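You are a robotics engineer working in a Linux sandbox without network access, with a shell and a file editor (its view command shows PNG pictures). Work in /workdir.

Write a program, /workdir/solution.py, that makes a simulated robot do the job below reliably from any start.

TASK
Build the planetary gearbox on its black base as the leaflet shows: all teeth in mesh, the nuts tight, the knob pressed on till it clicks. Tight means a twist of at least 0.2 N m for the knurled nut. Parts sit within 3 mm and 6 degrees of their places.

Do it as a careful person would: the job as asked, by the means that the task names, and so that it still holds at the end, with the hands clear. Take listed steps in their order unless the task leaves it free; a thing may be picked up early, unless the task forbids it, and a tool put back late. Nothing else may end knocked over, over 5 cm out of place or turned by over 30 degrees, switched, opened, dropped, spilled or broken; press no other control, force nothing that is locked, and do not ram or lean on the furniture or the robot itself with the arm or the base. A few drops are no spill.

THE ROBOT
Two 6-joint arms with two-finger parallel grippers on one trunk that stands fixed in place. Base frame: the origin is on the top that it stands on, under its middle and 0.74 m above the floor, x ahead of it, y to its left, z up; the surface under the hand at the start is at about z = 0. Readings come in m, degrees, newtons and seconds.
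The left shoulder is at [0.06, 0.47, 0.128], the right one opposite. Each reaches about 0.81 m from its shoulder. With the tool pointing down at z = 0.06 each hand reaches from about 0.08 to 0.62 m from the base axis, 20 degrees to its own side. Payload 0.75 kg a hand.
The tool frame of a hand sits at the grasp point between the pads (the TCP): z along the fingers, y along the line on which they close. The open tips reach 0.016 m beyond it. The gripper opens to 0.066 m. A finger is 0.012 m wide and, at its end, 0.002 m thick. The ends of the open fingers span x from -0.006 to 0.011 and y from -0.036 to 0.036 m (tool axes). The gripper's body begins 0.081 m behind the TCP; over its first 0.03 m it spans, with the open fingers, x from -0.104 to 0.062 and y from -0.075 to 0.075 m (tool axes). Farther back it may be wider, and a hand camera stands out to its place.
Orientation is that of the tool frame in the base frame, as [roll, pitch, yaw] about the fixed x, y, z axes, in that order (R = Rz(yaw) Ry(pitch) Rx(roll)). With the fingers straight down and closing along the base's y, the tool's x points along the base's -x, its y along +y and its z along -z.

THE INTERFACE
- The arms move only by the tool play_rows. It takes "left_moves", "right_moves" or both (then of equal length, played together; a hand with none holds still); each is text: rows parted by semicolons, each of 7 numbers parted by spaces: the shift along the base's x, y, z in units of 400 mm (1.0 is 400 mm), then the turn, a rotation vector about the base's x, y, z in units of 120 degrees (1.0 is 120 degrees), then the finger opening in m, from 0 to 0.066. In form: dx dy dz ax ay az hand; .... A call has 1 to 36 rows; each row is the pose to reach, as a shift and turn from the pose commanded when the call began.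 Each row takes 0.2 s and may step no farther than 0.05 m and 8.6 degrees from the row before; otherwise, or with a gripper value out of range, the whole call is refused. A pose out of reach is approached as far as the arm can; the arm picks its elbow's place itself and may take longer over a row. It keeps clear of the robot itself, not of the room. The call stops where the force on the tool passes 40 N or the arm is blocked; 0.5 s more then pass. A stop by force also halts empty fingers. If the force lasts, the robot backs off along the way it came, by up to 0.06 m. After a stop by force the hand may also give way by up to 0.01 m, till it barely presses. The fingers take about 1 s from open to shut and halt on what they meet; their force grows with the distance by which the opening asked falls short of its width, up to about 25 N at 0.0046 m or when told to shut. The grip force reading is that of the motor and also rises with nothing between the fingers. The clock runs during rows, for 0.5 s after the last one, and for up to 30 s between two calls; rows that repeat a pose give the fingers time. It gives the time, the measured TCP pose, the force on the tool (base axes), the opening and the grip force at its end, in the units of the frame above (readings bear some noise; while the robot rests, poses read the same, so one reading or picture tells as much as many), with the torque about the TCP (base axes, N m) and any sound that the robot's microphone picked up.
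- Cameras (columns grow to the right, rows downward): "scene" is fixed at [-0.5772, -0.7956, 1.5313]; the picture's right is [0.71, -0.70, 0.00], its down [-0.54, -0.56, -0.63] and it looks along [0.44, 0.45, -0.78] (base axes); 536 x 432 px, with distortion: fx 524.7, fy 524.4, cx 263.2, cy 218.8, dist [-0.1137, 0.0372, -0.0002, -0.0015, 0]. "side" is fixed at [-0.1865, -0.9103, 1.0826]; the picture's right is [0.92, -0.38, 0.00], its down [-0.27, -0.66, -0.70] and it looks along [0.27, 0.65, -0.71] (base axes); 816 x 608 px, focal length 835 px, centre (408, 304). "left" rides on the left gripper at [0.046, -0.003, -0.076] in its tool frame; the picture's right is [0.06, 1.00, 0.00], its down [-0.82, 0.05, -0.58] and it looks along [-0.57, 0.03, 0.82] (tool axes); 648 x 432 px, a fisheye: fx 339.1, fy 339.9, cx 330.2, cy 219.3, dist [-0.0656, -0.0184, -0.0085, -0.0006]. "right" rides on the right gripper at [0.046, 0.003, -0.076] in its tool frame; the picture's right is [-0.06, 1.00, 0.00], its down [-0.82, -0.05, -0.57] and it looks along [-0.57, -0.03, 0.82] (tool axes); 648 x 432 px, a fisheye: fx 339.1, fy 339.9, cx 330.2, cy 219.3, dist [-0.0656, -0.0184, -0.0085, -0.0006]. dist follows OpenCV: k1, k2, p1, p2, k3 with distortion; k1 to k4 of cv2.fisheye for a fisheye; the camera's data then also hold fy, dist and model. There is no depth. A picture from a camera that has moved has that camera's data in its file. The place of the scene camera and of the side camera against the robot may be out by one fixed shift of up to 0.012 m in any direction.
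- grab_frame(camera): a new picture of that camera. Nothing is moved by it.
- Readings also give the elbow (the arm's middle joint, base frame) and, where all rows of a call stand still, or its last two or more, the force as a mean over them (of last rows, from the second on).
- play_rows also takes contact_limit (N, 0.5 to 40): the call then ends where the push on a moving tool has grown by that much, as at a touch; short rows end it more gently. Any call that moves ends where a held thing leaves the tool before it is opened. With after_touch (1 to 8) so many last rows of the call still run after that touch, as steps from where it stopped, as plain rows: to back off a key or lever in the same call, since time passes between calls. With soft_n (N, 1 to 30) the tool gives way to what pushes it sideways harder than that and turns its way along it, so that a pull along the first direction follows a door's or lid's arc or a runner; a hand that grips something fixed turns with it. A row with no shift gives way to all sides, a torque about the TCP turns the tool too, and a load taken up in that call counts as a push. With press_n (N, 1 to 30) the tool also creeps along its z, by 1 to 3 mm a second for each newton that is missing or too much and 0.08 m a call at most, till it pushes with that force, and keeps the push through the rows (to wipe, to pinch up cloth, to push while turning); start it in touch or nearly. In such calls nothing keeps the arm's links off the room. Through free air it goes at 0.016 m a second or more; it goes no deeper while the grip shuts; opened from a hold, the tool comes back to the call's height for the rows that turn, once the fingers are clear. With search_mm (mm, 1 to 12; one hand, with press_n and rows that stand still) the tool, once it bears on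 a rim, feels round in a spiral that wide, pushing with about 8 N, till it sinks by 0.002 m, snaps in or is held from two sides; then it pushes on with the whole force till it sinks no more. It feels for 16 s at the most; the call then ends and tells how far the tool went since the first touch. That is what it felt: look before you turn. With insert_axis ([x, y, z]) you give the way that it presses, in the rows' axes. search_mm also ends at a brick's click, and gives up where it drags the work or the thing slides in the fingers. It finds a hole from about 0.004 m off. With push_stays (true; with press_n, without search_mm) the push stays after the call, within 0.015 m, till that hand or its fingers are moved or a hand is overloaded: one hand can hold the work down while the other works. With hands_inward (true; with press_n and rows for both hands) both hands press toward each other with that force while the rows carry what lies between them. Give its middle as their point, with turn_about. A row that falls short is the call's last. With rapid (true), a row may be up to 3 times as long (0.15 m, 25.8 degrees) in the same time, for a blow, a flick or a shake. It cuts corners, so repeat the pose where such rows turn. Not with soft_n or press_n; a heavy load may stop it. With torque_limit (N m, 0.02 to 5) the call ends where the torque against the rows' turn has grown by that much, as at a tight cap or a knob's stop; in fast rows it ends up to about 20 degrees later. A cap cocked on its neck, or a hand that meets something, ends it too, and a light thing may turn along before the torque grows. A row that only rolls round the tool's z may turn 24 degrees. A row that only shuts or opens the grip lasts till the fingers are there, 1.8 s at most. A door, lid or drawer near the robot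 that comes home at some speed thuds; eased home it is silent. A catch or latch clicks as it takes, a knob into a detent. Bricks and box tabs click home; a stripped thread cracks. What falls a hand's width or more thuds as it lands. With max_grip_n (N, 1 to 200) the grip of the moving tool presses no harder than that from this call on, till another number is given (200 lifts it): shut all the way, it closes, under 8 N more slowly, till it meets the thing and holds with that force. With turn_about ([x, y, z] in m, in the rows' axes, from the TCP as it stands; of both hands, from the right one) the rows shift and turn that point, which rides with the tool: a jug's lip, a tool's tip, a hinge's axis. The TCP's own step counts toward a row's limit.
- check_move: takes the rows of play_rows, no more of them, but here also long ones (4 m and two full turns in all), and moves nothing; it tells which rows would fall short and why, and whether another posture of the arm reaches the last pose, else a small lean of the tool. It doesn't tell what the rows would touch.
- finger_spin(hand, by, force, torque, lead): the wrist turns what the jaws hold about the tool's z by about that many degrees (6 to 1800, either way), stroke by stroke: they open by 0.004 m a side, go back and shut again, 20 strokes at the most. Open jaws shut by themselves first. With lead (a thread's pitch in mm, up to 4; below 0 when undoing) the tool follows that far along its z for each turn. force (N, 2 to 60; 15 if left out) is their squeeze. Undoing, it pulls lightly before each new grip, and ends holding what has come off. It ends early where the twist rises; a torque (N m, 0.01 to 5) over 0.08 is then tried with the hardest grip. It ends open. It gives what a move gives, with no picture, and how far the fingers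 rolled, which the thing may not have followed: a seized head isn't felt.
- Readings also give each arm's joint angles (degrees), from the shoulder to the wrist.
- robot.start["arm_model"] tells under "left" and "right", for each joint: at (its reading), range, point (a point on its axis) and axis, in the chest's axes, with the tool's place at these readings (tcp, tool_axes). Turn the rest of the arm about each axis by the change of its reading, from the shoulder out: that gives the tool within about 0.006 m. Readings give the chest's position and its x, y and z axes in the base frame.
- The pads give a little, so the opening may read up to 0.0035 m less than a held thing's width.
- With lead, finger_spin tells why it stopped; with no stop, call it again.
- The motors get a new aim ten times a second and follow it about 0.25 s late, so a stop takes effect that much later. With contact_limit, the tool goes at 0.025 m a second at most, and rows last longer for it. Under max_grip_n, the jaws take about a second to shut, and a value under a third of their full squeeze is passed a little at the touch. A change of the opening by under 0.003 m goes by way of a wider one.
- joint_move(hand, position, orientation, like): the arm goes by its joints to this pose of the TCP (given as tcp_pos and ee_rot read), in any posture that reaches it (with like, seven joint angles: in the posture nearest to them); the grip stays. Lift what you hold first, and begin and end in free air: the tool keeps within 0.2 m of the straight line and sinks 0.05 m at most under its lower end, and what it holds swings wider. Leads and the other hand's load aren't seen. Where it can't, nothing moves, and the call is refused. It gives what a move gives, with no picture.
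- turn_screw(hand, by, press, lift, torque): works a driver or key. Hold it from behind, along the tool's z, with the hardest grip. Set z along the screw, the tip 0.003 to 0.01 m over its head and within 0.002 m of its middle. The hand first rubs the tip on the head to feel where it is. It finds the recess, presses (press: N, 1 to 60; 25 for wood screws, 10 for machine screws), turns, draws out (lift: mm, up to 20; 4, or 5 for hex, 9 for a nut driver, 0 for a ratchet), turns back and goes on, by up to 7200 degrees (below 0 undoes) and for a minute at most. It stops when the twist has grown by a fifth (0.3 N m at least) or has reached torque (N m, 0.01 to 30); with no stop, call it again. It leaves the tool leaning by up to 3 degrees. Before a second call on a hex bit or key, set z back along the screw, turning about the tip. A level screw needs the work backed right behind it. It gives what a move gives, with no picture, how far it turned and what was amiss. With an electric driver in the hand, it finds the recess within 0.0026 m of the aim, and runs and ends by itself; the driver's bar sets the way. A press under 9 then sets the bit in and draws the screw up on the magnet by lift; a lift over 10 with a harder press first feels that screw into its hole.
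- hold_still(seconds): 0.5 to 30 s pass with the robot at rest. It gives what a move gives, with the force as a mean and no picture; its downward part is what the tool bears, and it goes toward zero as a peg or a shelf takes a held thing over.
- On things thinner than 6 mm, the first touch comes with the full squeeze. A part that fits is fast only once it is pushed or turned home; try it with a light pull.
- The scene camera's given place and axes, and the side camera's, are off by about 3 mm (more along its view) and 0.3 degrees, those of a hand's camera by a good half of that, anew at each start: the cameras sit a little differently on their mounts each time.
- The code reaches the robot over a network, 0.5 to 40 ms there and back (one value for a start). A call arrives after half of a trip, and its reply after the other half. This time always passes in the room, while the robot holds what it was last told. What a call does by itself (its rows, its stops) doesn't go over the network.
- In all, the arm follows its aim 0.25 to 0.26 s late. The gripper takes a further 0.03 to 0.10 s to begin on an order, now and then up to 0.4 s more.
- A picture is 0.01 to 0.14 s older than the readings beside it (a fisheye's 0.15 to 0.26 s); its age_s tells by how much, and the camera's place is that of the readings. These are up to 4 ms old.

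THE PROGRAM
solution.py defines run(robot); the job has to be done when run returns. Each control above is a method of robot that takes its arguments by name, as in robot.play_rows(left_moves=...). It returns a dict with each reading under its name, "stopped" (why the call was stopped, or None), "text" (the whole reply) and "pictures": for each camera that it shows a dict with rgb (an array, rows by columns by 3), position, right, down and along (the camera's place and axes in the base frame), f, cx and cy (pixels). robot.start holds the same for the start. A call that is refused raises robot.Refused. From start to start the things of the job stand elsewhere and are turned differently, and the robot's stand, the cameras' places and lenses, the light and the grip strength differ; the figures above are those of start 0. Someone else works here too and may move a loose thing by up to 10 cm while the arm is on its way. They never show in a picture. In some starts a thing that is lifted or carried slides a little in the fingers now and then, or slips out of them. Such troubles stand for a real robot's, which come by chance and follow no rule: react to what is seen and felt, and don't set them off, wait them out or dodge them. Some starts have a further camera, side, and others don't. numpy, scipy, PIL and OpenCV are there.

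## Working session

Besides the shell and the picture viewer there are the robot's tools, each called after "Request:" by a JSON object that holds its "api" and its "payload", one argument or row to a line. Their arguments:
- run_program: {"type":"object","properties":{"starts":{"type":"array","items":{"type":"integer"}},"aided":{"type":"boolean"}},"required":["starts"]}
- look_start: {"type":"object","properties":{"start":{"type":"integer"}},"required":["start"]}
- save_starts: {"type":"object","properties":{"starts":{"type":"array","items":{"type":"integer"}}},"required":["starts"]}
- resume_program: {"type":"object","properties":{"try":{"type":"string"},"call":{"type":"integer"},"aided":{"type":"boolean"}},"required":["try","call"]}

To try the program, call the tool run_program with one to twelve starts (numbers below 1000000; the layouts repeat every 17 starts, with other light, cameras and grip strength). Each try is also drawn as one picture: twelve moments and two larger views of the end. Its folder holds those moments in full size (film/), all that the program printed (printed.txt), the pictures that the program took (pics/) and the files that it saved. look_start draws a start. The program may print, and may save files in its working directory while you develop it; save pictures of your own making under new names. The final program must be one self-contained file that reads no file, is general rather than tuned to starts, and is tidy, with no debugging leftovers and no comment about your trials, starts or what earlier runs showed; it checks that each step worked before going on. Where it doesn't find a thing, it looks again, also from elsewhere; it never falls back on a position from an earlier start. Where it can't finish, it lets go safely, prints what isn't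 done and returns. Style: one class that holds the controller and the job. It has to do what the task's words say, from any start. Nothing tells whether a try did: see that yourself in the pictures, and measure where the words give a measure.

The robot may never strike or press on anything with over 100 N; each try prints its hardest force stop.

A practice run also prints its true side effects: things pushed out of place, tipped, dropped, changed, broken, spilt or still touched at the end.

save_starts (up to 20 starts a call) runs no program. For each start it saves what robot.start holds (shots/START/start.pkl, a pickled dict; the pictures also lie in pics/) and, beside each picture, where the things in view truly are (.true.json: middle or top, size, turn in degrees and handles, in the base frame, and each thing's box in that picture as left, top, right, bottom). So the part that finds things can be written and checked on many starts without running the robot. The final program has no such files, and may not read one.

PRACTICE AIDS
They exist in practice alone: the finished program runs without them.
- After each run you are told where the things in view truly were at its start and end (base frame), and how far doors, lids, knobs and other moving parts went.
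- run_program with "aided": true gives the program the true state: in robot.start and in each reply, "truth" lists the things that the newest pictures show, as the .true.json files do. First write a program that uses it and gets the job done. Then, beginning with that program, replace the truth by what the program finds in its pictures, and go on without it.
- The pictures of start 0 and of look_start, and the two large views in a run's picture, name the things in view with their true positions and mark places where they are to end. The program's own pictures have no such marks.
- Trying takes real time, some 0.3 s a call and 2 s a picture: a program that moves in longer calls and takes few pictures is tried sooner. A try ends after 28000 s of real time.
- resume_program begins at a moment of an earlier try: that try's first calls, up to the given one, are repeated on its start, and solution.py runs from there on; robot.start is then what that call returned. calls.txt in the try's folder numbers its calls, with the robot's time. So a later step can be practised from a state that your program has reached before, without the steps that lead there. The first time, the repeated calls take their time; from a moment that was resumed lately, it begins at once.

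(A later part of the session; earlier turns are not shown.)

```bash
cd /workdir && cat src/3_vision.py src/4_survey.py src/5_clearance.py
```

```text
# ---------------------------------------------------------------- fitting drawings to pictures

def fisheye_radius(lens, angle):
    return angle * np.polyval([*lens.dist[::-1], 1], angle ** 2)


def project(lens, points):
    """Pixels of points given in the camera's frame."""
    across = np.hypot(points[..., 0], points[..., 1]) + 1e-12
    angle = np.arctan2(across, points[..., 2])
    radius = fisheye_radius(lens, np.minimum(angle, 1.2)) + np.maximum(angle - 1.2, 0)
    return points[..., :2] * (radius / across)[..., None] * lens.focal + lens.centre


def pixels_of(view, points):
    return project(view.lens, carry(inverse(view.eye), points))


def point_at(view, pixel, height):
    """Where the ray of a pixel meets a level plane."""
    flat = (np.asarray(pixel, float) - view.lens.centre) / view.lens.focal + 1e-12
    angles = np.linspace(0, 1.3, 600)
    angle = np.interp(norm(flat), fisheye_radius(view.lens, angles), angles)
    ray = view.eye[:3, :3] @ np.r_[flat / norm(flat) * np.sin(angle), np.cos(angle)]
    return view.eye[:3, 3] + ray * (height - view.eye[2, 3]) / min(ray[2], -0.05)


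def camera_pose(picture):
    left, _, right = np.linalg.svd(np.array([picture[k] for k in ("right", "down", "along")]).T)
    return pose(left @ right, picture["position"])


def make_view(picture, tool, mount, opening):
    """A hand camera's picture; clear holds each pixel's distance from the fingers and the rim."""
    lens = Bag(focal=np.array([picture["f"], picture["fy"]]), dist=list(picture["dist"])[:4],
               centre=np.array([picture["cx"], picture["cy"]]))
    free = np.zeros(picture["rgb"].shape[:2], "u1")
    cv2.circle(free, tuple(lens.centre.astype(int)), int(0.95 * lens.focal[0]), 1, -1)
    for outline in both_fingers(FINGER_OUTLINE, opening):
        outline = np.linspace(outline, np.roll(outline, -1, 0), 10, axis=1).reshape(-1, 3)
        cv2.fillPoly(free, [project(lens, carry(inverse(mount), outline)).round().astype("i4")], 0)
    free[[0, -1]] = free[:, [0, -1]] = 0
    return Bag(image=cv2.GaussianBlur(picture["rgb"].astype("f4"), (0, 0), 0.7), lens=lens,
               clear=cv2.distanceTransform(free, cv2.DIST_L2, 3), tool=tool, eye=tool @ mount,
               edge_maps=None)


def lookup(image, pixels):
    column, row = np.moveaxis(np.round(pixels).astype(int), -1, 0)
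    return image[np.clip(row, 0, image.shape[0] - 1), np.clip(column, 0, image.shape[1] - 1)]


def hidden_by(shape, points, eye):
    """Which of the points the solid hides from the eye; all in the solid's frame."""
    ray = eye - points
    ray /= norm(ray, axis=1)[:, None]
    a = (ray[:, :2] ** 2).sum(1) + 1e-12
    b = (ray[:, :2] * points[:, :2]).sum(1)
    root = np.sqrt(np.maximum(b * b - a * ((points[:, :2] ** 2).sum(1) - shape.radius ** 2), 0))
    slab = (np.array([[0], [shape.height]]) - points[:, 2]) / (ray[:, 2] + 1e-12)
    enter = np.maximum(np.maximum((-b - root) / a, slab.min(0)), 0)
    leave = np.minimum((-b + root) / a, slab.max(0))
    crossing = leave > enter + 1e-5
    steps = np.linspace(0.03, 0.995, 36) ** 1.5
    way = enter[crossing, None] + (leave - enter)[crossing, None] * steps
    probe = (points[crossing, None] + way[..., None] * ray[crossing, None]).astype("f4")
    index = (probe[..., :2] / shape.cell + (shape.half + 0.5)).astype("i4")
    index = index[..., 1] * len(shape.low) + index[..., 0]
    hidden = np.zeros(len(points), bool)
    hidden[crossing] = ((probe[..., 2] > shape.low.ravel()[index])
                        & (probe[..., 2] < shape.high.ravel()[index])).any(1)
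    return hidden


def edges_in_view(view, bodies, frame, others=(), margin=6):
    """The edges that the view shows of bodies, a list of (kind, pose in the frame).

    others, with poses in the robot's base frame, only hide.
    """
    screens = [(SHAPES[kind], inverse(frame @ at)) for kind, at in bodies]
    screens += [(SHAPES[kind], inverse(at)) for kind, at in others]
    rows = []
    for kind, at in bodies:
        shape = SHAPES[kind]
        sight = carry(inverse(frame @ at), view.eye[:3, 3]) - shape.point
        a, b = shape.normal, shape.other_normal
        facing, other_facing = (sight * a).sum(1) > 0, (sight * b).sum(1) > 0
        sharp = (a * b).sum(1) < 0.1
        keep = np.nonzero((facing != other_facing) | (facing & sharp))[0]
        proud = shape.point[keep] + 0.3 * MM * (a[keep] + b[keep]) * [1, 1, 0] + [0, 0, 0.2 * MM]
        proud = carry(frame @ at, proud)
        shown = lookup(view.clear, pixels_of(view, proud)) > margin
        for screen, into in screens:
            keep, proud = keep[shown], proud[shown]
            shown = ~hidden_by(screen, carry(into, proud), carry(into, view.eye[:3, 3]))
        keep = keep[shown]
        rows.append(np.c_[carry(at, shape.point[keep]), shape.tangent[keep] @ at[:3, :3].T,
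                          shape.length[keep]])
    rows = np.vstack(rows)
    return Bag(point=rows[:, :3], tangent=rows[:, 3:6], length=rows[:, 6])


def draw_edges(view, edges, frame):
    """Pixel, normal in the picture and weight (length in pixels) of each edge sample."""
    pixels = pixels_of(view, carry(frame, edges.point))
    along = (pixels_of(view, carry(frame, edges.point + 1e-5 * edges.tangent)) - pixels) / 1e-5
    scale = norm(along, axis=1) + 1e-9
    return pixels, along[:, ::-1] * [1, -1] / scale[:, None], np.minimum(scale * edges.length, 8)


def nearest_edges(view, pixels, normals, reach):
    """Distance along each normal to the likeliest edge in the picture, and that edge's strength."""
    offsets = np.arange(-reach - 1.5, reach + 1.6, 0.5)
    lines = pixels[:, None] + offsets[:, None] * normals[:, None]
    aside = (normals[:, ::-1] * [1, -1])[:, None]
    profile = sum(cv2.remap(view.image, (lines + k * aside).astype("f4"), None, cv2.INTER_CUBIC,
                            borderMode=cv2.BORDER_REPLICATE) for k in (-1, 0, 1)) / 3
    step = norm(profile[:, 2:] - profile[:, :-2], axis=2) * 100 / (profile[:, 1:-1].mean(2) + 40)
    before, here, after, offsets = step[:, :-2], step[:, 1:-1], step[:, 2:], offsets[2:-2]
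    strength = np.where((here >= before) & (here > after), here ** 2 / (here ** 2 + 64), 0)
    merit = strength * here ** 0.25 * np.exp(-0.5 * (offsets / (0.6 * reach)) ** 2)
    best = np.arange(len(pixels)), merit.argmax(1)
    bend = np.minimum(before[best] - 2 * here[best] + after[best], -1e-6)
    fraction = np.clip(0.25 * (before[best] - after[best]) / bend, -0.5, 0.5)
    return offsets[best[1]] + fraction, strength[best]


def pull_onto_edges(view, edges, frame, prior, spread, reaches):
    """Gauss-Newton steps of a frame toward the picture's edges.

    spread says how far it may stray from the prior: mm along and degrees about its own axes.
    """
    if len(edges.point) < 8:
        return Bag(pose=frame, quality=0.0, support=0.0)
    stiffness = 1 / np.r_[np.array(spread[:3]) * MM, rad(spread[3:])] ** 2
    for reach in reaches:
        pixels, normals, length = draw_edges(view, edges, frame)
        miss, strength = nearest_edges(view, pixels, normals, reach)
        weight = 1.4 * length * strength / (1 + (miss / max(0.35, reach / 4)) ** 2)
        nudged = pixels_of(view, carry(frame, edges.point[:, None] + 1e-6 * np.eye(3)))
        slope = ((nudged - pixels[:, None]) * normals[:, None]).sum(2) / 1e-6
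        slope = np.c_[slope, np.cross(edges.point, slope)]
        step = np.linalg.solve(
            slope.T @ (slope * weight[:, None]) + np.diag(stiffness),
            slope.T @ (weight * miss) + stiffness * twist(np.eye(4), inverse(frame) @ prior))
        frame = frame @ pose(rot_exp(step[3:]), step[:3])
    support = (length * strength * np.exp(-0.5 * (miss / 0.7) ** 2)).sum()
    return Bag(pose=frame, quality=support / (length.sum() + 20), support=support)


def refine(view, bodies, frame, spread, others=(), prior=None):
    prior = frame if prior is None else prior
    for reaches in (8, 6, 5, 4), (3, 3, 2, 2):
        edges = edges_in_view(view, bodies, frame, others)
        found = pull_onto_edges(view, edges, frame, prior, spread, reaches)
        frame = found.pose
    return found


MAP_BORDER = 64


def edge_maps(view):
    """How clearly an edge runs through each pixel, for twelve directions."""
    if view.edge_maps is None:
        scale = (12.5 / (view.image.mean(2) + 40))[..., None]
        gx, gy = cv2.Sobel(view.image, -1, 1, 0) * scale, cv2.Sobel(view.image, -1, 0, 1) * scale
        xx, xy, yy = (gx * gx).sum(2), (gx * gy).sum(2), (gy * gy).sum(2)
        maps = []
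        for c, s in unit(np.arange(12) * pi / 12).astype("f4"):
            energy = c * c * xx + 2 * c * s * xy + s * s * yy
            clarity = energy / (energy + 100) * np.square(np.square(energy / (xx + yy + 1e-3)))
            clarity[view.clear < 4] = 0.1
            clarity = np.pad(cv2.GaussianBlur(clarity, (0, 0), 0.9), MAP_BORDER, constant_values=0.1)
            maps.append((255 * clarity).astype("u1"))
        view.edge_maps = maps
    return view.edge_maps


def slide(view, bodies, frame, reach, others):
    """Score and level shift of the frame that best lay its edges on the picture's."""
    edges = edges_in_view(view, bodies, frame, others)
    if len(edges.point) < 8:
        return 0.0, frame
    few = slice(None, None, max(1, len(edges.point) // 200))
    pixels, normals, length = (column[few] for column in draw_edges(view, edges, frame))
    directions = np.round(np.arctan2(normals[:, 1], normals[:, 0]) * 12 / pi).astype(int) % 12
    reach = min(reach, MAP_BORDER)
    maps, size = edge_maps(view), 2 * reach + 1
    total = np.zeros((size, size), "f4")
    corners = np.round(pixels).astype(int) + MAP_BORDER - reach
    for (x, y), direction, weight in zip(corners, directions, length.astype("f4")):
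        total += weight * maps[direction][y:y + size, x:x + size]
    y, x = np.unravel_index(total.argmax(), total.shape)
    middle = carry(frame, edges.point.mean(0))
    moved = point_at(view, pixels_of(view, middle) + [x - reach, y - reach], middle[2])
    return total[y, x] / (length.sum() + 20), pose(position=moved - middle) @ frame


def search(view, bodies, guesses, reach, spread, others=(), tries=2):
    """The best fit within reach pixels of any of the guessed frames."""
    slid = sorted((slide(view, bodies, guess, reach, others) for guess in guesses),
                  key=lambda entry: -entry[0])
    return max((refine(view, bodies, frame, spread, others) for _, frame in slid[:tries]),
               key=lambda found: found.quality)


def alone(kind):
    return [(kind, np.eye(4))]


def fit_mount(picture, mount, opening):
    """The camera's pose on the hand, from where the picture shows the fingers."""
    view = make_view(picture, np.eye(4), mount, opening)
    rows = []
    for (a, b), count in zip(np.vstack(both_fingers(FINGER_EDGES, opening)), (30, 30, 5) * 2):
        span = norm(b - a)
        rows += [np.r_[a + (b - a) * t, (b - a) / span, span / count]
                 for t in np.linspace(0.1, 0.9, count)]
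    rows = np.array(rows)
    edges = Bag(point=carry(inverse(mount), rows[:, :3]), tangent=rows[:, 3:6] @ mount[:3, :3],
                length=rows[:, 6])
    fits = [pull_onto_edges(view, edges, mount @ pose(position=shift * MM), mount,
                            (2, 2, 3, 0.1, 0.1, 0.1), (14, 12, 10, 8, 6, 4, 3, 2, 2))
            for shift in np.vstack([np.zeros(3), 2 * np.eye(3), -2 * np.eye(3)])]
    found = max(fits, key=lambda fit: fit.quality)
    return Bag(pose=inverse(found.pose @ inverse(mount)) @ mount, quality=found.quality)


# ---------------------------------------------------------------- finding things on the table

CELL = 2.5 * MM
GRID = np.stack(np.meshgrid(np.arange(-0.3, 0.9, CELL), np.arange(-0.75, 0.75, CELL), [0.008]),
                -1)[:, :, 0].astype("f4")
GRID_X, GRID_Y = GRID[..., 0], GRID[..., 1]


def cells_of(points):
    return (points[..., :2] - GRID[0, 0, :2]) / CELL


def disc_on_grid(centre, radius):
    return np.hypot(GRID_X - centre[0], GRID_Y - centre[1]) < radius


def from_above(view):
    """Log brightness and two colour axes on the grid, against the table's; NaN where unseen."""
    pixels = pixels_of(view, GRID).astype("f4")
    seen = (lookup(view.clear, pixels) > 5) & disc_on_grid(view.eye[:2, 3], 1.8 * view.eye[2, 3])
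    colour = np.log(cv2.remap(view.image, pixels, None, cv2.INTER_LINEAR) + 12)
    middle = seen & (abs(GRID_X - 0.23) < 0.2) & (abs(GRID_Y) < 0.5)
    colour -= np.median(colour[middle if middle.sum() > 1500 else seen], axis=0)
    colour[~seen] = np.nan
    return (colour @ [[1 / 3, 1, 0], [1 / 3, -0.5, 0.866], [1 / 3, -0.5, -0.866]]).astype("f2")


def table_map(views):
    """The table from above: how the median of the views differs from the bare table."""
    layers = np.sort([from_above(view) for view in views], axis=0)
    count = np.isfinite(layers).sum(0)
    colour = np.nan_to_num(np.take_along_axis(layers, count[None] // 2, 0)[0].astype("f4"))
    light, a, b = np.moveaxis(colour, 2, 0)
    return Bag(seen=count[..., 0] > 0, light=light, hue=deg(np.arctan2(b, a)),
               vivid=np.hypot(a, b), warm=a + 0.577 * b)


def peaks(mask, radius, least, hollow=0.0):
    """Places where the mask fills most of a disc or annulus, the fullest first."""
    steps = np.arange(-int(radius / CELL), int(radius / CELL) + 1) * CELL
    away = np.hypot(*np.meshgrid(steps, steps))
    kernel = ((away <= radius) & (away >= hollow)).astype("f4")
    fill = cv2.GaussianBlur(cv2.filter2D(mask.astype("f4"), -1, kernel / kernel.sum()), (0, 0), 2)
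    top = (fill > least) & (fill >= cv2.dilate(fill, np.ones(kernel.shape, "u1")))
    places = []
    for place in GRID[top][np.argsort(-fill[top])][:200, :2]:
        if all(norm(place - other) > radius for other in places):
            places.append(place)
    return places


def find_base(view):
    """The base in a view whose pose may still be some degrees out."""
    top = table_map([view])
    dark = top.seen & (top.light < -0.55) & (top.vivid < 0.45)
    fits = [Bag(quality=0.0, support=0.0)]
    for place in peaks(dark, 0.075, 0.5)[:3]:
        if min(norm(place - shoulder[:2]) for shoulder in SHOULDERS.values()) < 0.17:
            continue
        guesses = [upright(*point_at(view, pixels_of(view, [*place, 0.008]), z + 0.02)[:2], z, yaw)
                   for yaw in rad(np.arange(0, 360, 6)) for z in (-0.015, 0, 0.015)]
        found = search(view, alone("base"), guesses, 30, (30, 30, 30, 5, 5, 10), tries=6)
        fits += [refine(view, alone("base"), found.pose @ upright(yaw=k * pi / 2),
                        (30, 30, 30, 5, 5, 10)) for k in range(4)]
    return max(fits, key=lambda found: found.support)


def fit_arm_errors(sightings):
    """The base's pose, and for each arm its joints' zero errors and a shift, from sightings.

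    A sighting is (hand, joint angles as read, the base's pose in the tool frame).
    """
    usual = np.r_[rad([0.3, 0.3, 0.3, 3, 3, 3]), [0.01] * 3]

    def unpack(x):
        return upright(x[0], x[1], 0, x[2]), dict(zip(SHOULDERS, x[3:].reshape(2, 9)))

    def misfit(x):
        base, errors = unpack(x)
        rows = [error / usual for error in errors.values()]
        for hand, q, seen in sightings:
            tool = forward(SHOULDERS[hand] + errors[hand][6:], q + errors[hand][:6])
            rows.append(twist(base, tool @ seen) / np.r_[[MM] * 3, rad([0.25] * 3)])
        return np.concatenate(rows)

    first = forward(SHOULDERS[sightings[0][0]], sightings[0][1]) @ sightings[0][2]
    guess = np.r_[first[:2, 3], yaw_of(first), np.zeros(18)]
    return unpack(least_squares(misfit, guess, loss="soft_l1", f_scale=2).x)


def measure_room(top, base):
    """The table's open area and the heights of what stands round it, from a map of all of it."""
    bare = cv2.morphologyEx((top.seen & (top.warm < 0.08)).astype("u1"), cv2.MORPH_OPEN,
                            np.ones((7, 7)))
    _, labels, sizes, _ = cv2.connectedComponentsWithStats(bare)
    bare = labels == 1 + sizes[1:, cv2.CC_STAT_AREA].argmax()
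    rows = bare.sum(1) * CELL > 0.1
    ys = GRID_Y[rows, 0]
    far, near = np.where(bare, GRID_X, -9)[rows].max(1), np.where(bare, GRID_X, 9)[rows].min(1)
    foot, wall = np.percentile(far, [20, 70])
    sides = ys[median_filter(far, 61) < (foot + wall) / 2 + CELL][[0, -1]]
    leaflet = (GRID_X > foot) & (GRID_Y > sides[0]) & (GRID_Y < sides[1])
    free = (GRID_X > np.percentile(near, 30)) & (GRID_X < wall) & rows[:, None] & ~leaflet
    free &= (abs(carry(inverse(base), GRID)[..., :2]).max(2) > 0.078) & ~disc_on_grid((0, 0), 0.056)
    heights = np.where(leaflet, np.minimum(1.8 * (GRID_X - foot), 0.27), -1).astype("f4")
    heights[disc_on_grid((0, 0), 0.05)] = 0.09
    heights[(GRID_X > wall) | ((GRID_X < 0.015) & (abs(GRID_Y) < 0.035))] = 2
    for shoulder in SHOULDERS.values():
        free &= ~disc_on_grid(shoulder, 0.112)
        heights[disc_on_grid(shoulder, 0.108)] = 0.02
        heights[disc_on_grid(shoulder, 0.065)] = 0.2
    return Bag(free=free, heights=heights)


def colour_mask(top, kind):
    hue = LOOKS[kind].hue
    if hue:
        return (top.vivid > 0.3) & (top.hue > hue[0]) & (top.hue < hue[1])
    coloured = cv2.dilate((top.vivid > 0.4).astype("u1"), np.ones((3, 3))) > 0
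    return ~coloured & (top.warm + 0.25 * np.maximum(top.light - 0.1, 0) > 0.07)


def overlap(a, b):
    """Whether two things, each with a kind and a pose, claim the same room."""
    small, large = sorted((a, b), key=lambda thing: SHAPES[thing.kind].radius)
    shape = SHAPES[large.kind]
    probes = carry(inverse(large.pose) @ small.pose, np.c_[circle(8 * MM, 8), np.zeros(8)])
    return (norm(a.pose[:2, 3] - b.pose[:2, 3]) < 0.022
            or (lookup(shape.high, probes[:, :2] / shape.cell + shape.half) > 0).any())


def spot_parts(views, top, room):
    """The parts that stand upright on the table in these views, whose map is top."""
    found = []
    for kind, look in LOOKS.items():
        outer, inner = np.array(look.patch) * MM
        for place in peaks(room.free & colour_mask(top, kind), outer, 0.35, inner)[:30]:
            place = np.r_[place, 0.008]
            showing = [view for view in views
                       if lookup(view.clear, pixels_of(view, place))
                       > 0.6 * outer * view.lens.focal[0] / norm(view.eye[:3, 3] - place)]
            fits = []
            for view in sorted(showing, key=lambda view: norm(view.eye[:3, 3] - place))[:2]:
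                foot = point_at(view, pixels_of(view, place), 0.4 * SHAPES[kind].height)
                guesses = [upright(*foot[:2]) @ turn for turn in turns_of(kind, 6)]
                fits.append(search(view, alone(kind), guesses, int(6 / view.eye[2, 3]),
                                   (30, 30, 0.2, 0.1, 0.1, 10)))
            if fits:
                best = max(fits, key=lambda fit: fit.quality)
                found.append(Bag(kind=kind, pose=best.pose, quality=best.quality))
    parts = []
    for part in sorted(found, key=lambda part: -part.quality + 0.05 * (part.kind == "nut")):
        least = 0.3 if part.kind == "nut" else 0.38
        if part.quality > least and not any(overlap(part, other) for other in parts):
            parts.append(part)
    return parts


# ---------------------------------------------------------------- keeping clear of things

MARGINS = ((0, 400), (1, 60), (2, 20), (4, 6), (8, 2))  # cells of room, and the cost of less
BLOCKED = 300


def obstacle_maps(heights, bodies):
    """Height maps of the room and the bodies in it, grown by each of the margins."""
    heights = heights.copy()
    for kind, frame in bodies:
        shape = SHAPES[kind]
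        rows, columns = 3 * np.array(np.nonzero(shape.high[::3, ::3] > 0))
        flat = (np.c_[columns, rows] - shape.half) * shape.cell
        for share in 0, 0.5, 1:
            z = share * shape.high[rows, columns] + (1 - share) * shape.low[rows, columns]
            points = carry(frame, np.c_[flat, z])
            x, y = np.clip(cells_of(points).round(), 0, np.array(heights.T.shape) - 1).astype(int).T
            np.maximum.at(heights, (y, x), points[:, 2].astype("f4"))
    return [cv2.dilate(heights, cv2.getStructuringElement(cv2.MORPH_ELLIPSE, (2 * cells + 1,) * 2))
            + 0.6 * cells * CELL for cells, _ in MARGINS]


def crowding(maps, points):
    """The cost of points being near obstacles; over BLOCKED where they are in one."""
    cells, z = cells_of(points), points[:, 2]
    cost = 400 * (z.min() < MM)
    for heights, (_, price) in zip(maps[::-1], MARGINS[::-1]):
        if not (z < lookup(heights, cells)).any():
            break
        cost += price
    return cost


def posture_cost(q):
    """The cost of a posture for fine work; over BLOCKED where the arm cannot take it."""
    margin = deg(joint_margin(q))
    stretch = max(0, 48 - deg(q[2]))
    return (1000 * (margin < 0) + 2 * max(0, 10 - margin) + 0.03 * stretch ** 2
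            + 1.5 * abs(q[5]) + 2 * abs(q[3]))
```

```bash
cd /workdir && cat dev/hooks.py build.sh dev/x_nut.py; ls dev runs
```

```text
# ---- dev hooks
import time as _time, traceback as _tb, pickle as _pk, os as _os, copy as _copy
cv2.setNumThreads(1)
np.set_printoptions(suppress=True, linewidth=200, formatter={'float_kind': lambda x: '%.1f' % x})
_LOG = open('dev.txt', 'w', buffering=1); _os.makedirs('v', exist_ok=True)
_CUR = Bag(n=0, fits=[], depth=0, view=None, best={})
def _log(*a): print(' ' * _CUR.depth, *a, file=_LOG)
def _p(T): return f'{T[:3,3]*1e3}r{deg(rot_log(T[:3,:3]))}'
def _tw(a, b): t = twist(a, b); return f'{t[:3]*1e3}r{deg(t[3:])}'
_refine0 = refine
def refine(view, bodies, frame, *a, **k):
    f = _refine0(view, bodies, frame, *a, **k); kind = bodies[0][0]
    if view is _CUR.view and f.quality > _CUR.best.get(kind, (0, 0, -1))[2]: _CUR.best[kind] = (kind, f.pose @ bodies[0][1], f.quality, f.support)
    return f
def _q(kind):
    b = _CUR.best.pop(kind, None)
    if b is None: return 'q-'
    _CUR.fits.append(b[:3]); _pk.dump(_CUR.fits, open(f'v/{_CUR.n:03d}f.pkl', 'wb'))
    return f'#{_CUR.n} q{b[2]:.2f}/{b[3]:.0f}'
class _Robot:
    def __init__(s, robot): s.r = robot; s.start = robot.start; s.Refused = robot.Refused; s.calls = 0
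    def __getattr__(s, name):
        def f(**k):
            r = getattr(s.r, name)(**k); s.calls += 1
            x = [l for l in r['text'].split('\n') if l.strip() and not l.startswith(('t:', 'left_', 'right_', 'chest', 'left joints', 'right joints')) and 'stops so far' not in l]
            if name not in ('grab_frame', 'hold_still') and (x or r['stopped']) or 'sound' in r['text']: _log('!!', name, r.get('t'), r['stopped'], x)
            return r
        return f
class Dev(GearboxBuilder):
    ctx = ''; goal = None
    def play(s, arm, aims, **o):
        r = super().play(arm, aims, **o)
        if s.ctx in ('lower',) and arm.held: _log('.', (carry(s.tool(arm), arm.held.pose[:3, 3]) - carry(s.goal, arm.held.pose[:3, 3])) * 1e3, 'p', s.push(arm) * 1e3, 'F', np.array(s.reading[arm.name + '_force']))
        return r
    def lower(s, arm, goal, *a, **k):
        s.goal = goal; return super().lower(arm, goal, *a, **k)
    def look(s, arm):
        shot = s.snap(arm); v = s.view_of(shot); _CUR.n += 1; _CUR.fits = []; _CUR.view = v; _CUR.best = {}
        pic = {**shot.picture, 'rgb': cv2.imencode('.png', shot.picture['rgb'])[1]}
        _pk.dump(dict(picture=pic, tool=v.tool, mount=arm.mount, opening=shot.opening, hand=arm.name, base=s.base, arm=arm, built=s.built, rotor=s.rotor, loose=s.loose, held=arm.held, truth=s.reading.get('truth')), open(f'v/{_CUR.n:03d}.pkl', 'wb'))
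        return v
    def dump(s):
        _pk.dump({k: v for k, v in vars(s).items() if k not in ('robot', 'reading')}, open(f'v/state{s.robot.calls:04d}.pkl', 'wb'))
def _wrap(name, after=lambda s, r, *a, **k: r, quiet=False, before=None):
    f = getattr(Dev, name, None)
    if f is None: return
    def g(s, *a, **k):
        if not quiet: _log(f'{name} t={s.reading["t"]:.0f} c={s.robot.calls}', *[x if isinstance(x, str) else getattr(x, 'name', getattr(x, 'kind', '')) for x in a if isinstance(x, (str, Bag))])
        was = before(s, *a, **k) if before else None
        _CUR.depth += not quiet; c = s.robot.calls; old = s.ctx; s.ctx = name
        try: r = f(s, *a, **k)
        except InterruptedError as e: _log('!!INT', name, e); raise
        finally: _CUR.depth -= not quiet; s.ctx = old
        s.was = was; x = after(s, r, *a, **k)
        if x is not None: _log(f'={name}' + (f'[{s.robot.calls-c}]' if s.robot.calls > c else ''), x)
        return r
    setattr(Dev, name, g)
_wrap('get_bearings', lambda s, r: (_p(s.base), [str(deg(a.error)) for a in s.arms], ' '.join(sorted(p.kind[:2] for p in s.loose))))
_wrap('plan', lambda s, r, *a, **k: r and f'{r.arm.name} cost {r.cost:.0f} from {r.start[:2,3]*1e3} lean {deg(np.arctan2(r.grip[2,0],-r.grip[2,2]))*-1:.0f} q {deg(backward(r.arm.shoulder, r.start@r.grip)).astype(int)} -> {deg(backward(r.arm.shoulder, s.base@r.seat@r.grip)).astype(int)}', True)
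_wrap('settle', lambda s, r, arm, goal, ac, h, point=TIP, *a, **k: f'{r} ({ac},{h}) ' + _tw(goal @ pose(position=point), s.tool(arm) @ pose(position=point)) if ac < 1.1 or not r else None, True)
_wrap('sight_loose', lambda s, r, view, part, *a: f'{_q(part.kind)} {_tw(s.was, part.pose)} z{part.pose[2,3]*1e3:.1f}', True, lambda s, view, part, *a: part.pose.copy())
_wrap('sight_held', lambda s, r, arm, view: f'{_q(arm.held.kind)} {_p(inverse(PINCH)@arm.held.pose@inverse(s.was)@PINCH)} gap {s.gap(arm)*1e3:.1f}', True, lambda s, arm, view: arm.held.pose.copy())
_wrap('sight_stack', lambda s, r, arm, view: f'{_q("base")} {_tw(s.was, arm.base)}' + (f' part {_p(inverse(arm.base)@view.tool@arm.held.pose)[:-1].split("r")[0]} tilt {deg(tilt_of(inverse(arm.base)@view.tool@arm.held.pose)):.1f}' if arm.held else ''), True, lambda s, arm, view: arm.base.copy())
_wrap('sight_rotor', lambda s, r, arm, view: f'{_q(s.rotor[0].kind)} {_p(s.rotor[0].pose)}', True)
_wrap('lower', lambda s, r, *a, **k: None)
_wrap('inspect', lambda s, r, arm, part, *a: f'{_q(part.kind)} {r if np.ndim(r) < 2 else _p(r)}')
_wrap('fingers', lambda s, r, arm, o: f'{o*1e3:.1f} -> {s.gap(arm)*1e3:.1f} {s.reading[arm.name+"_grasp_force"]}N' if o < s.gap(arm) - .002 else None, True)
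_wrap('pick'); _wrap('insert', lambda s, r, *a, **k: r is not None)
_wrap('fit_part', lambda *a, **k: None, False, lambda s, *a, **k: s.dump())
_wrap('note_parts', lambda s, r, *a: ' '.join(sorted(p.kind[:2] for p in s.loose)), True)
def _main(d): d.build()
def run(robot):
    d = Dev(_Robot(robot)); t0 = _time.time()
    try: _main(d)
    except Exception: _log(_tb.format_exc()); print(_tb.format_exc()[-150:])
    finally: print('built', len(d.built), 'real %.0f cpu %.0f' % (_time.time() - t0, _time.process_time()))
def _truth(s, name, z=.03): return [(x['centre'], x['yaw'], x['tilt']) for x in s.reading.get('truth') or [] if name in x['name'] and x['centre'][2] > z]
_wrap('roll', lambda s, r, arm, o, a, *x, **k: f'{deg(a):.0f} {r} {s.tool(arm)[:3,3]*1e3} ax{deg(s.tool(arm)[:2,2])} q5 {deg(s.joints(arm)[5]):.1f} gap {s.gap(arm)*1e3:.1f} T{s.reading[arm.name+"_wrist_torque"]} F{s.reading[arm.name+"_force"]} {_truth(s,"nut")}', True)
_wrap('screw'); _wrap('press')
#!/bin/bash
# ./build.sh [dev [extra.py]]
cd /workdir; cat src/[0-9]_*.py > solution.py
if [ "$1" = dev ]; then cat dev/hooks.py $2 >> solution.py; fi
python -c "import ast;ast.parse(open('/workdir/solution.py').read())"; date
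def _main(d):
    d.get_bearings()
    d.fit_part("nut", lambda: [upright(*stud, 84 * MM) for stud in STUDS[:1] * MM], STUD_TOP, 9 * MM)
dev:
bundle.py
bundle2.py
dims.py
e2.py
e3.py
e4.py
e5.py
e6.py
e7.py
e8.py
explib.py
hooks.py
kin.py
lens.py
lib.py
mont.py
show.py
t_spot.py
util.py
vis.py
x_nut.py

runs:
002_start0
003_start12
004_start12
005_start29
006_start12
007_start12
008_start12
008_start29
008_start46
008_start63
009_start12
010_start0
010_start1
010_start12
010_start16
010_start2
010_start3
010_start5
010_start6
010_start7
010_start9
011_start0
011_start12
011_start5
012_start12
013_start12
014_start6
```

```bash
cd /workdir && cat runs/014_start6/dev.txt | cut -c1-260; ls runs/014_start6 start0/pics
```

```text
 get_bearings t=0 c=0
 =get_bearings[54] ('[342.1 -3.7 0.0]r[0.0 0.0 -0.4]', ['[0.2 -0.0 0.0 -0.7 3.4 5.0]', '[-0.0 0.0 -0.0 0.1 -0.3 3.2]'], 'bu co kn mi nu nu nu ou pl pl pl pl pl pl ri ri su')
 fit_part t=64 c=54 nut
  =plan right cost 9 from [492.6 -200.5] lean 16 q [31 29 90  0 43  2] -> [53 37 59 -2 67  9]
  pick t=64 c=54 right nut
   =sight_loose #1 q0.50/183 [1.4 3.3 1.1]r[-0.0 0.0 0.2] z1.1
   =sight_loose #2 q0.49/232 [-0.5 -0.1 1.0]r[0.0 0.0 -2.6] z2.1
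   =settle[2] True (1,1.2) [-0.4 0.5 -0.4]r[-0.1 -0.1 0.1]
   =fingers[1] 16.0 -> 24.9 29.8N
   =sight_held #3 q0.39/142 [-0.3 -0.2 1.5]r[0.9 -1.0 -0.4] gap 24.9
  =pick[17] True
  insert t=93 c=71 right
   =sight_held #4 q0.42/150 [-0.0 -0.2 0.1]r[0.1 -0.2 -2.0] gap 24.9
   =sight_stack #4 q0.63/579 [-1.7 1.5 3.0]r[-0.2 0.3 0.1] part [63.8 -0.5 112.9] tilt 1.1
   lower t=96 c=74 right
    . [-1.8 0.1 22.7] p [0.9 -0.5 -1.9] F [-12.2 -16.0 -4.6]
    . [-0.1 0.2 20.8] p [0.5 -0.5 -1.1] F [1.0 0.3 3.7]
    . [0.3 0.7 16.8] p [-0.1 -0.6 -0.9] F [2.3 2.6 5.3]
    . [0.6 -0.9 13.6] p [-0.3 0.2 0.0] F [8.5 11.9 0.7]
    . [0.6 0.7 12.9] p [-0.8 0.1 -2.2] F [1.1 2.5 5.3]
    . [0.7 0.7 10.8] p [-1.4 -0.6 -3.1] F [4.1 5.4 5.4]
    . [0.9 0.7 7.2] p [-1.3 -0.8 -0.5] F [-7.7 -8.7 -2.2]
    . [0.8 1.0 6.8] p [-0.1 -0.2 -0.8] F [-4.1 -5.4 3.5]
   =sight_held #5 q0.46/168 [-0.3 -0.0 0.6]r[0.7 -2.7 -0.1] gap 24.9
   =sight_stack #5 q0.63/635 [-0.1 0.3 0.1]r[0.1 0.3 0.1] part [66.2 1.1 90.7] tilt 2.6
  =insert[13] True
  screw t=106 c=84 right
   =roll[1] 139 True [404.6 -2.4 111.9] ax[9.3 11.1] q5 149.2 gap 25.0 T[-0.22, 0.17, 0.04] F[9.8, 14.7, 7.5] [([0.413, 0.0, 0.099], 45.0, 0)]
   =roll[1] -299 True [404.5 -5.3 110.1] ax[9.0 10.5] q5 -148.3 gap 36.3 T[-0.16, 0.12, -0.03] F[0.7, 1.9, 2.7] [([0.413, 0.0, 0.099], 45.0, 0)]
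   =settle[8] False (1.2,1.5) [-1.4 -0.4 -7.8]r[-0.4 0.3 -0.0]
   =roll[1] 298 True [405.6 -2.2 104.1] ax[2.6 3.3] q5 148.8 gap 21.9 T[0.02, -0.62, 0.03] F[-15.1, -18.2, -15.5] [([0.413, 0.0, 0.098], 107.0, 0)]
   =roll[1] -299 True [406.7 -3.1 109.2] ax[2.8 3.6] q5 -148.4 gap 36.7 T[0.21, -0.1, 0.03] F[-3.0, -3.1, -4.2] [([0.413, 0.0, 0.098], 107.0, 0)]
   =roll[1] 298 True [405.4 -1.7 110.8] ax[2.6 3.6] q5 149.3 gap 22.7 T[0.09, -0.23, 0.02] F[-13.6, -15.3, -1.3] [([0.413, 0.0, 0.097], 152.0, 0)]
   =roll[1] -299 True [406.6 -3.0 106.4] ax[2.5 3.2] q5 -148.7 gap 36.0 T[-0.15, 0.21, 0.0] F[7.3, 11.4, 3.6] [([0.413, 0.0, 0.097], 151.0, 0)]
   =roll[1] 299 True [405.3 -1.1 114.7] ax[3.2 4.3] q5 149.0 gap 23.3 T[-0.25, 0.17, 0.04] F[11.9, 16.6, 1.4] [([0.413, 0.0, 0.096], -164.0, 0)]
   =roll[1] -299 True [407.1 -1.9 117.7] ax[3.4 4.5] q5 -148.6 gap 36.6 T[-0.17, 0.22, -0.01] F[13.1, 17.0, 2.4] [([0.413, 0.0, 0.096], -164.0, 0)]
   =settle[8] False (1.2,1.5) [0.5 1.0 4.4]r[0.2 -0.1 0.1]
   =roll[1] 299 True [405.3 -1.7 112.8] ax[3.0 3.5] q5 149.8 gap 23.2 T[-0.15, 0.21, 0.03] F[-8.4, -11.1, -0.4] [([0.413, 0.0, 0.095], -120.0, 0)]
   =roll[1] -300 True [406.2 -0.3 115.6] ax[3.2 3.8] q5 -148.8 gap 36.5 T[-0.11, 0.03, 0.0] F[-0.1, -0.2, 2.4] [([0.413, 0.0, 0.095], -121.0, 0)]
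   =roll[1] 299 True [405.4 -1.5 110.9] ax[3.0 4.1] q5 149.4 gap 23.3 T[-0.17, 0.29, 0.04] F[8.4, 10.9, 2.3] [([0.413, 0.0, 0.094], -75.0, 0)]
   =roll[1] -299 True [407.6 -2.8 117.7] ax[3.3 4.5] q5 -149.1 gap 36.3 T[-0.15, 0.15, 0.01] F[8.8, 10.9, 2.5] [([0.413, 0.0, 0.094], -75.0, 0)]
   =roll[1] 299 True [405.5 -1.5 106.4] ax[3.0 3.7] q5 148.8 gap 23.2 T[0.04, -0.16, 0.01] F[-13.4, -16.9, -0.6] [([0.413, 0.0, 0.093], -28.0, 0)]
   =roll[1] -299 True [405.1 -2.1 101.1] ax[2.7 3.3] q5 -148.5 gap 36.2 T[0.22, -0.1, 0.0] F[-7.7, -10.4, -3.2] [([0.413, 0.0, 0.093], -29.0, 0)]
   !! play_rows 193.0 stopped in row 10 (right hand): the torque grew by the amount asked; the commanded pose is now the measured one ['stopped in row 10 (right hand): the torque grew by the amount asked; the commanded pose is now the measured one']
   =roll[1] 299 False [401.1 -5.9 107.9] ax[1.9 2.7] q5 8.8 gap 22.9 T[0.33, 0.17, -0.24] F[-0.6, -1.2, 5.3] [([0.413, 0.0, 0.092], -171.0, 0)]
   =roll[1] 8 True [400.8 -6.0 108.3] ax[2.1 2.5] q5 12.9 gap 22.7 T[0.06, -0.2, 0.26] F[-2.8, -3.0, 4.2] [([0.413, 0.0, 0.092], -173.0, 0)]
   !! play_rows 197.6 None ['right hand out of reach, approached as far as the arm can: row 8 (row 8: the arm is stretched; short by 0.003 m and 14.0 degrees)']
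   =roll[1] -163 True [401.2 -6.7 114.2] ax[-0.9 2.3] q5 -114.7 gap 36.0 T[0.12, -0.2, -0.05] F[-5.4, -6.8, 0.5] [([0.413, 0.0, 0.092], -173.0, 0)]
   !! play_rows 200.9 stopped in row 5 (right hand): the force on the tool passed its limit at 40 N (the readings are from after the stop); the commanded pose is now the measured one ['stopped in row 5 (right hand): the force on the tool passed its limit at 40
   !! play_rows 207.3 stopped in row 4 (right hand): the torque grew by the amount asked; the commanded pose is now the measured one ['stopped in row 4 (right hand): the torque grew by the amount asked; the commanded pose is now the measured one']
   =roll[1] 265 False [412.3 -8.0 109.5] ax[3.9 2.8] q5 -92.6 gap 21.8 T[-0.42, 0.23, -0.18] F[5.0, 3.1, 3.2] [([0.413, 0.0, 0.092], 179.0, 0)]
   =roll[1] 8 True [412.7 -9.3 109.5] ax[3.9 2.7] q5 -86.3 gap 19.6 T[0.05, -0.08, 0.13] F[-11.6, -23.0, -8.2] [([0.413, 0.0, 0.092], 179.0, 0)]
   =roll[1] -64 True [405.2 -3.0 114.9] ax[2.1 3.3] q5 -148.6 gap 35.9 T[0.12, -0.17, -0.04] F[-12.5, -16.4, -4.1] [([0.413, 0.0, 0.092], 179.0, 0)]
   !! play_rows 214.8 stopped in row 4 (right hand): the torque grew by the amount asked; the commanded pose is now the measured one ['stopped in row 4 (right hand): the torque grew by the amount asked; the commanded pose is now the measured one']
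   =roll[1] 299 False [414.4 -0.8 107.8] ax[4.8 4.9] q5 -139.2 gap 21.2 T[-0.29, -0.13, -0.46] F[0.5, -0.3, -4.8] [([0.413, 0.0, 0.092], -176.0, 0)]
   =roll[1] 8 True [415.4 -1.2 107.8] ax[4.8 5.1] q5 -134.5 gap 19.6 T[-0.09, -0.21, 0.06] F[12.7, 13.6, 0.4] [([0.413, 0.0, 0.092], -175.0, 0)]
   =roll[1] -15 True [407.8 -3.0 104.6] ax[3.4 3.9] q5 -149.0 gap 35.4 T[-0.22, 0.09, -0.03] F[3.8, 5.2, 1.6] [([0.413, 0.0, 0.092], -175.0, 0)]
   !! play_rows 224.9 stopped in row 4 (right hand): the torque grew by the amount asked; the commanded pose is now the measured one ['stopped in row 4 (right hand): the torque grew by the amount asked; the commanded pose is now the measured one']
   =roll[1] 299 False [414.4 -1.6 108.9] ax[4.5 5.1] q5 -137.8 gap 20.8 T[-0.04, -0.2, -0.27] F[-5.3, -9.7, -5.1] [([0.413, 0.0, 0.092], 180.0, 0)]
   =roll[1] 8 True [416.0 -2.0 109.1] ax[4.5 4.9] q5 -132.2 gap 19.0 T[-0.1, 0.21, 0.23] F[21.1, 23.5, 7.1] [([0.413, 0.0, 0.092], 179.0, 0)]
   =roll[1] -18 True [408.7 -2.1 107.1] ax[3.4 4.1] q5 -148.7 gap 35.9 T[0.14, -0.21, -0.01] F[-8.9, -13.1, -4.9] [([0.413, 0.0, 0.092], 179.0, 0)]
   !! play_rows 235.5 stopped in row 4 (right hand): the torque grew by the amount asked; the commanded pose is now the measured one ['stopped in row 4 (right hand): the torque grew by the amount asked; the commanded pose is now the measured one']
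   =roll[1] 299 False [415.5 -1.7 108.5] ax[4.5 4.9] q5 -134.4 gap 20.1 T[-0.38, 0.0, -0.32] F[0.0, -3.5, -4.0] [([0.413, 0.0, 0.092], 180.0, 0)]
   =roll[1] 8 True [417.0 -2.4 108.6] ax[4.8 4.8] q5 -128.7 gap 18.4 T[0.26, -0.44, -0.01] F[-5.1, -11.4, -5.7] [([0.413, 0.0, 0.092], 180.0, 0)]
   =roll[1] -21 True [408.3 -2.5 105.4] ax[3.2 4.0] q5 -149.1 gap 35.4 T[-0.15, 0.03, -0.01] F[-0.3, 0.0, -1.5] [([0.413, 0.0, 0.092], 180.0, 0)]
   !! play_rows 246.5 stopped in row 4 (right hand): the torque grew by the amount asked; the commanded pose is now the measured one ['stopped in row 4 (right hand): the torque grew by the amount asked; the commanded pose is now the measured one']
   =roll[1] 299 False [412.4 -0.9 109.0] ax[4.1 4.6] q5 -139.8 gap 22.7 T[-0.42, 0.21, -0.45] F[-1.5, -2.7, -3.0] [([0.413, 0.0, 0.092], -179.0, 0)]
   =roll[1] 8 True [411.7 -1.6 109.1] ax[4.2 4.5] q5 -134.8 gap 22.7 T[0.11, -0.47, 0.24] F[-6.9, -12.2, -6.0] [([0.413, 0.0, 0.092], -180.0, 0)]
   =roll[1] -15 True [409.6 -1.0 109.1] ax[3.5 4.5] q5 -148.5 gap 35.6 T[0.03, -0.09, -0.04] F[7.4, 9.8, 3.2] [([0.413, 0.0, 0.092], -180.0, 0)]
   !! play_rows 255.6 stopped in row 4 (right hand): the torque grew by the amount asked; the commanded pose is now the measured one ['stopped in row 4 (right hand): the torque grew by the amount asked; the commanded pose is now the measured one']
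   =roll[1] 298 False [415.8 -1.6 109.1] ax[5.0 4.8] q5 -136.3 gap 19.1 T[-0.27, -0.1, -0.38] F[3.8, 2.7, -5.5] [([0.413, 0.0, 0.092], 180.0, 0)]
   =roll[1] 8 True [416.1 -2.3 109.3] ax[4.8 4.8] q5 -132.1 gap 18.7 T[0.33, -0.36, 0.27] F[3.0, 0.1, 0.4] [([0.413, 0.0, 0.092], 179.0, 0)]
  =screw[88] False
  inspect t=260 c=174 right nut
   =sight_stack #6 q0.57/1235 [0.3 0.5 0.3]r[0.3 -0.2 -0.2]
  =inspect[3] #6 q0.46/252 [-0.5 -0.3 0.5]r[0.2 0.2 -0.8]
runs/014_start6:
calls.txt
dev.txt
film
film.png
pics
printed.txt
solution.py
v

start0/pics:
000_left.json
000_left.png
000_right.json
000_right.png
000_scene.json
000_scene.png
000_side.json
000_side.png
```

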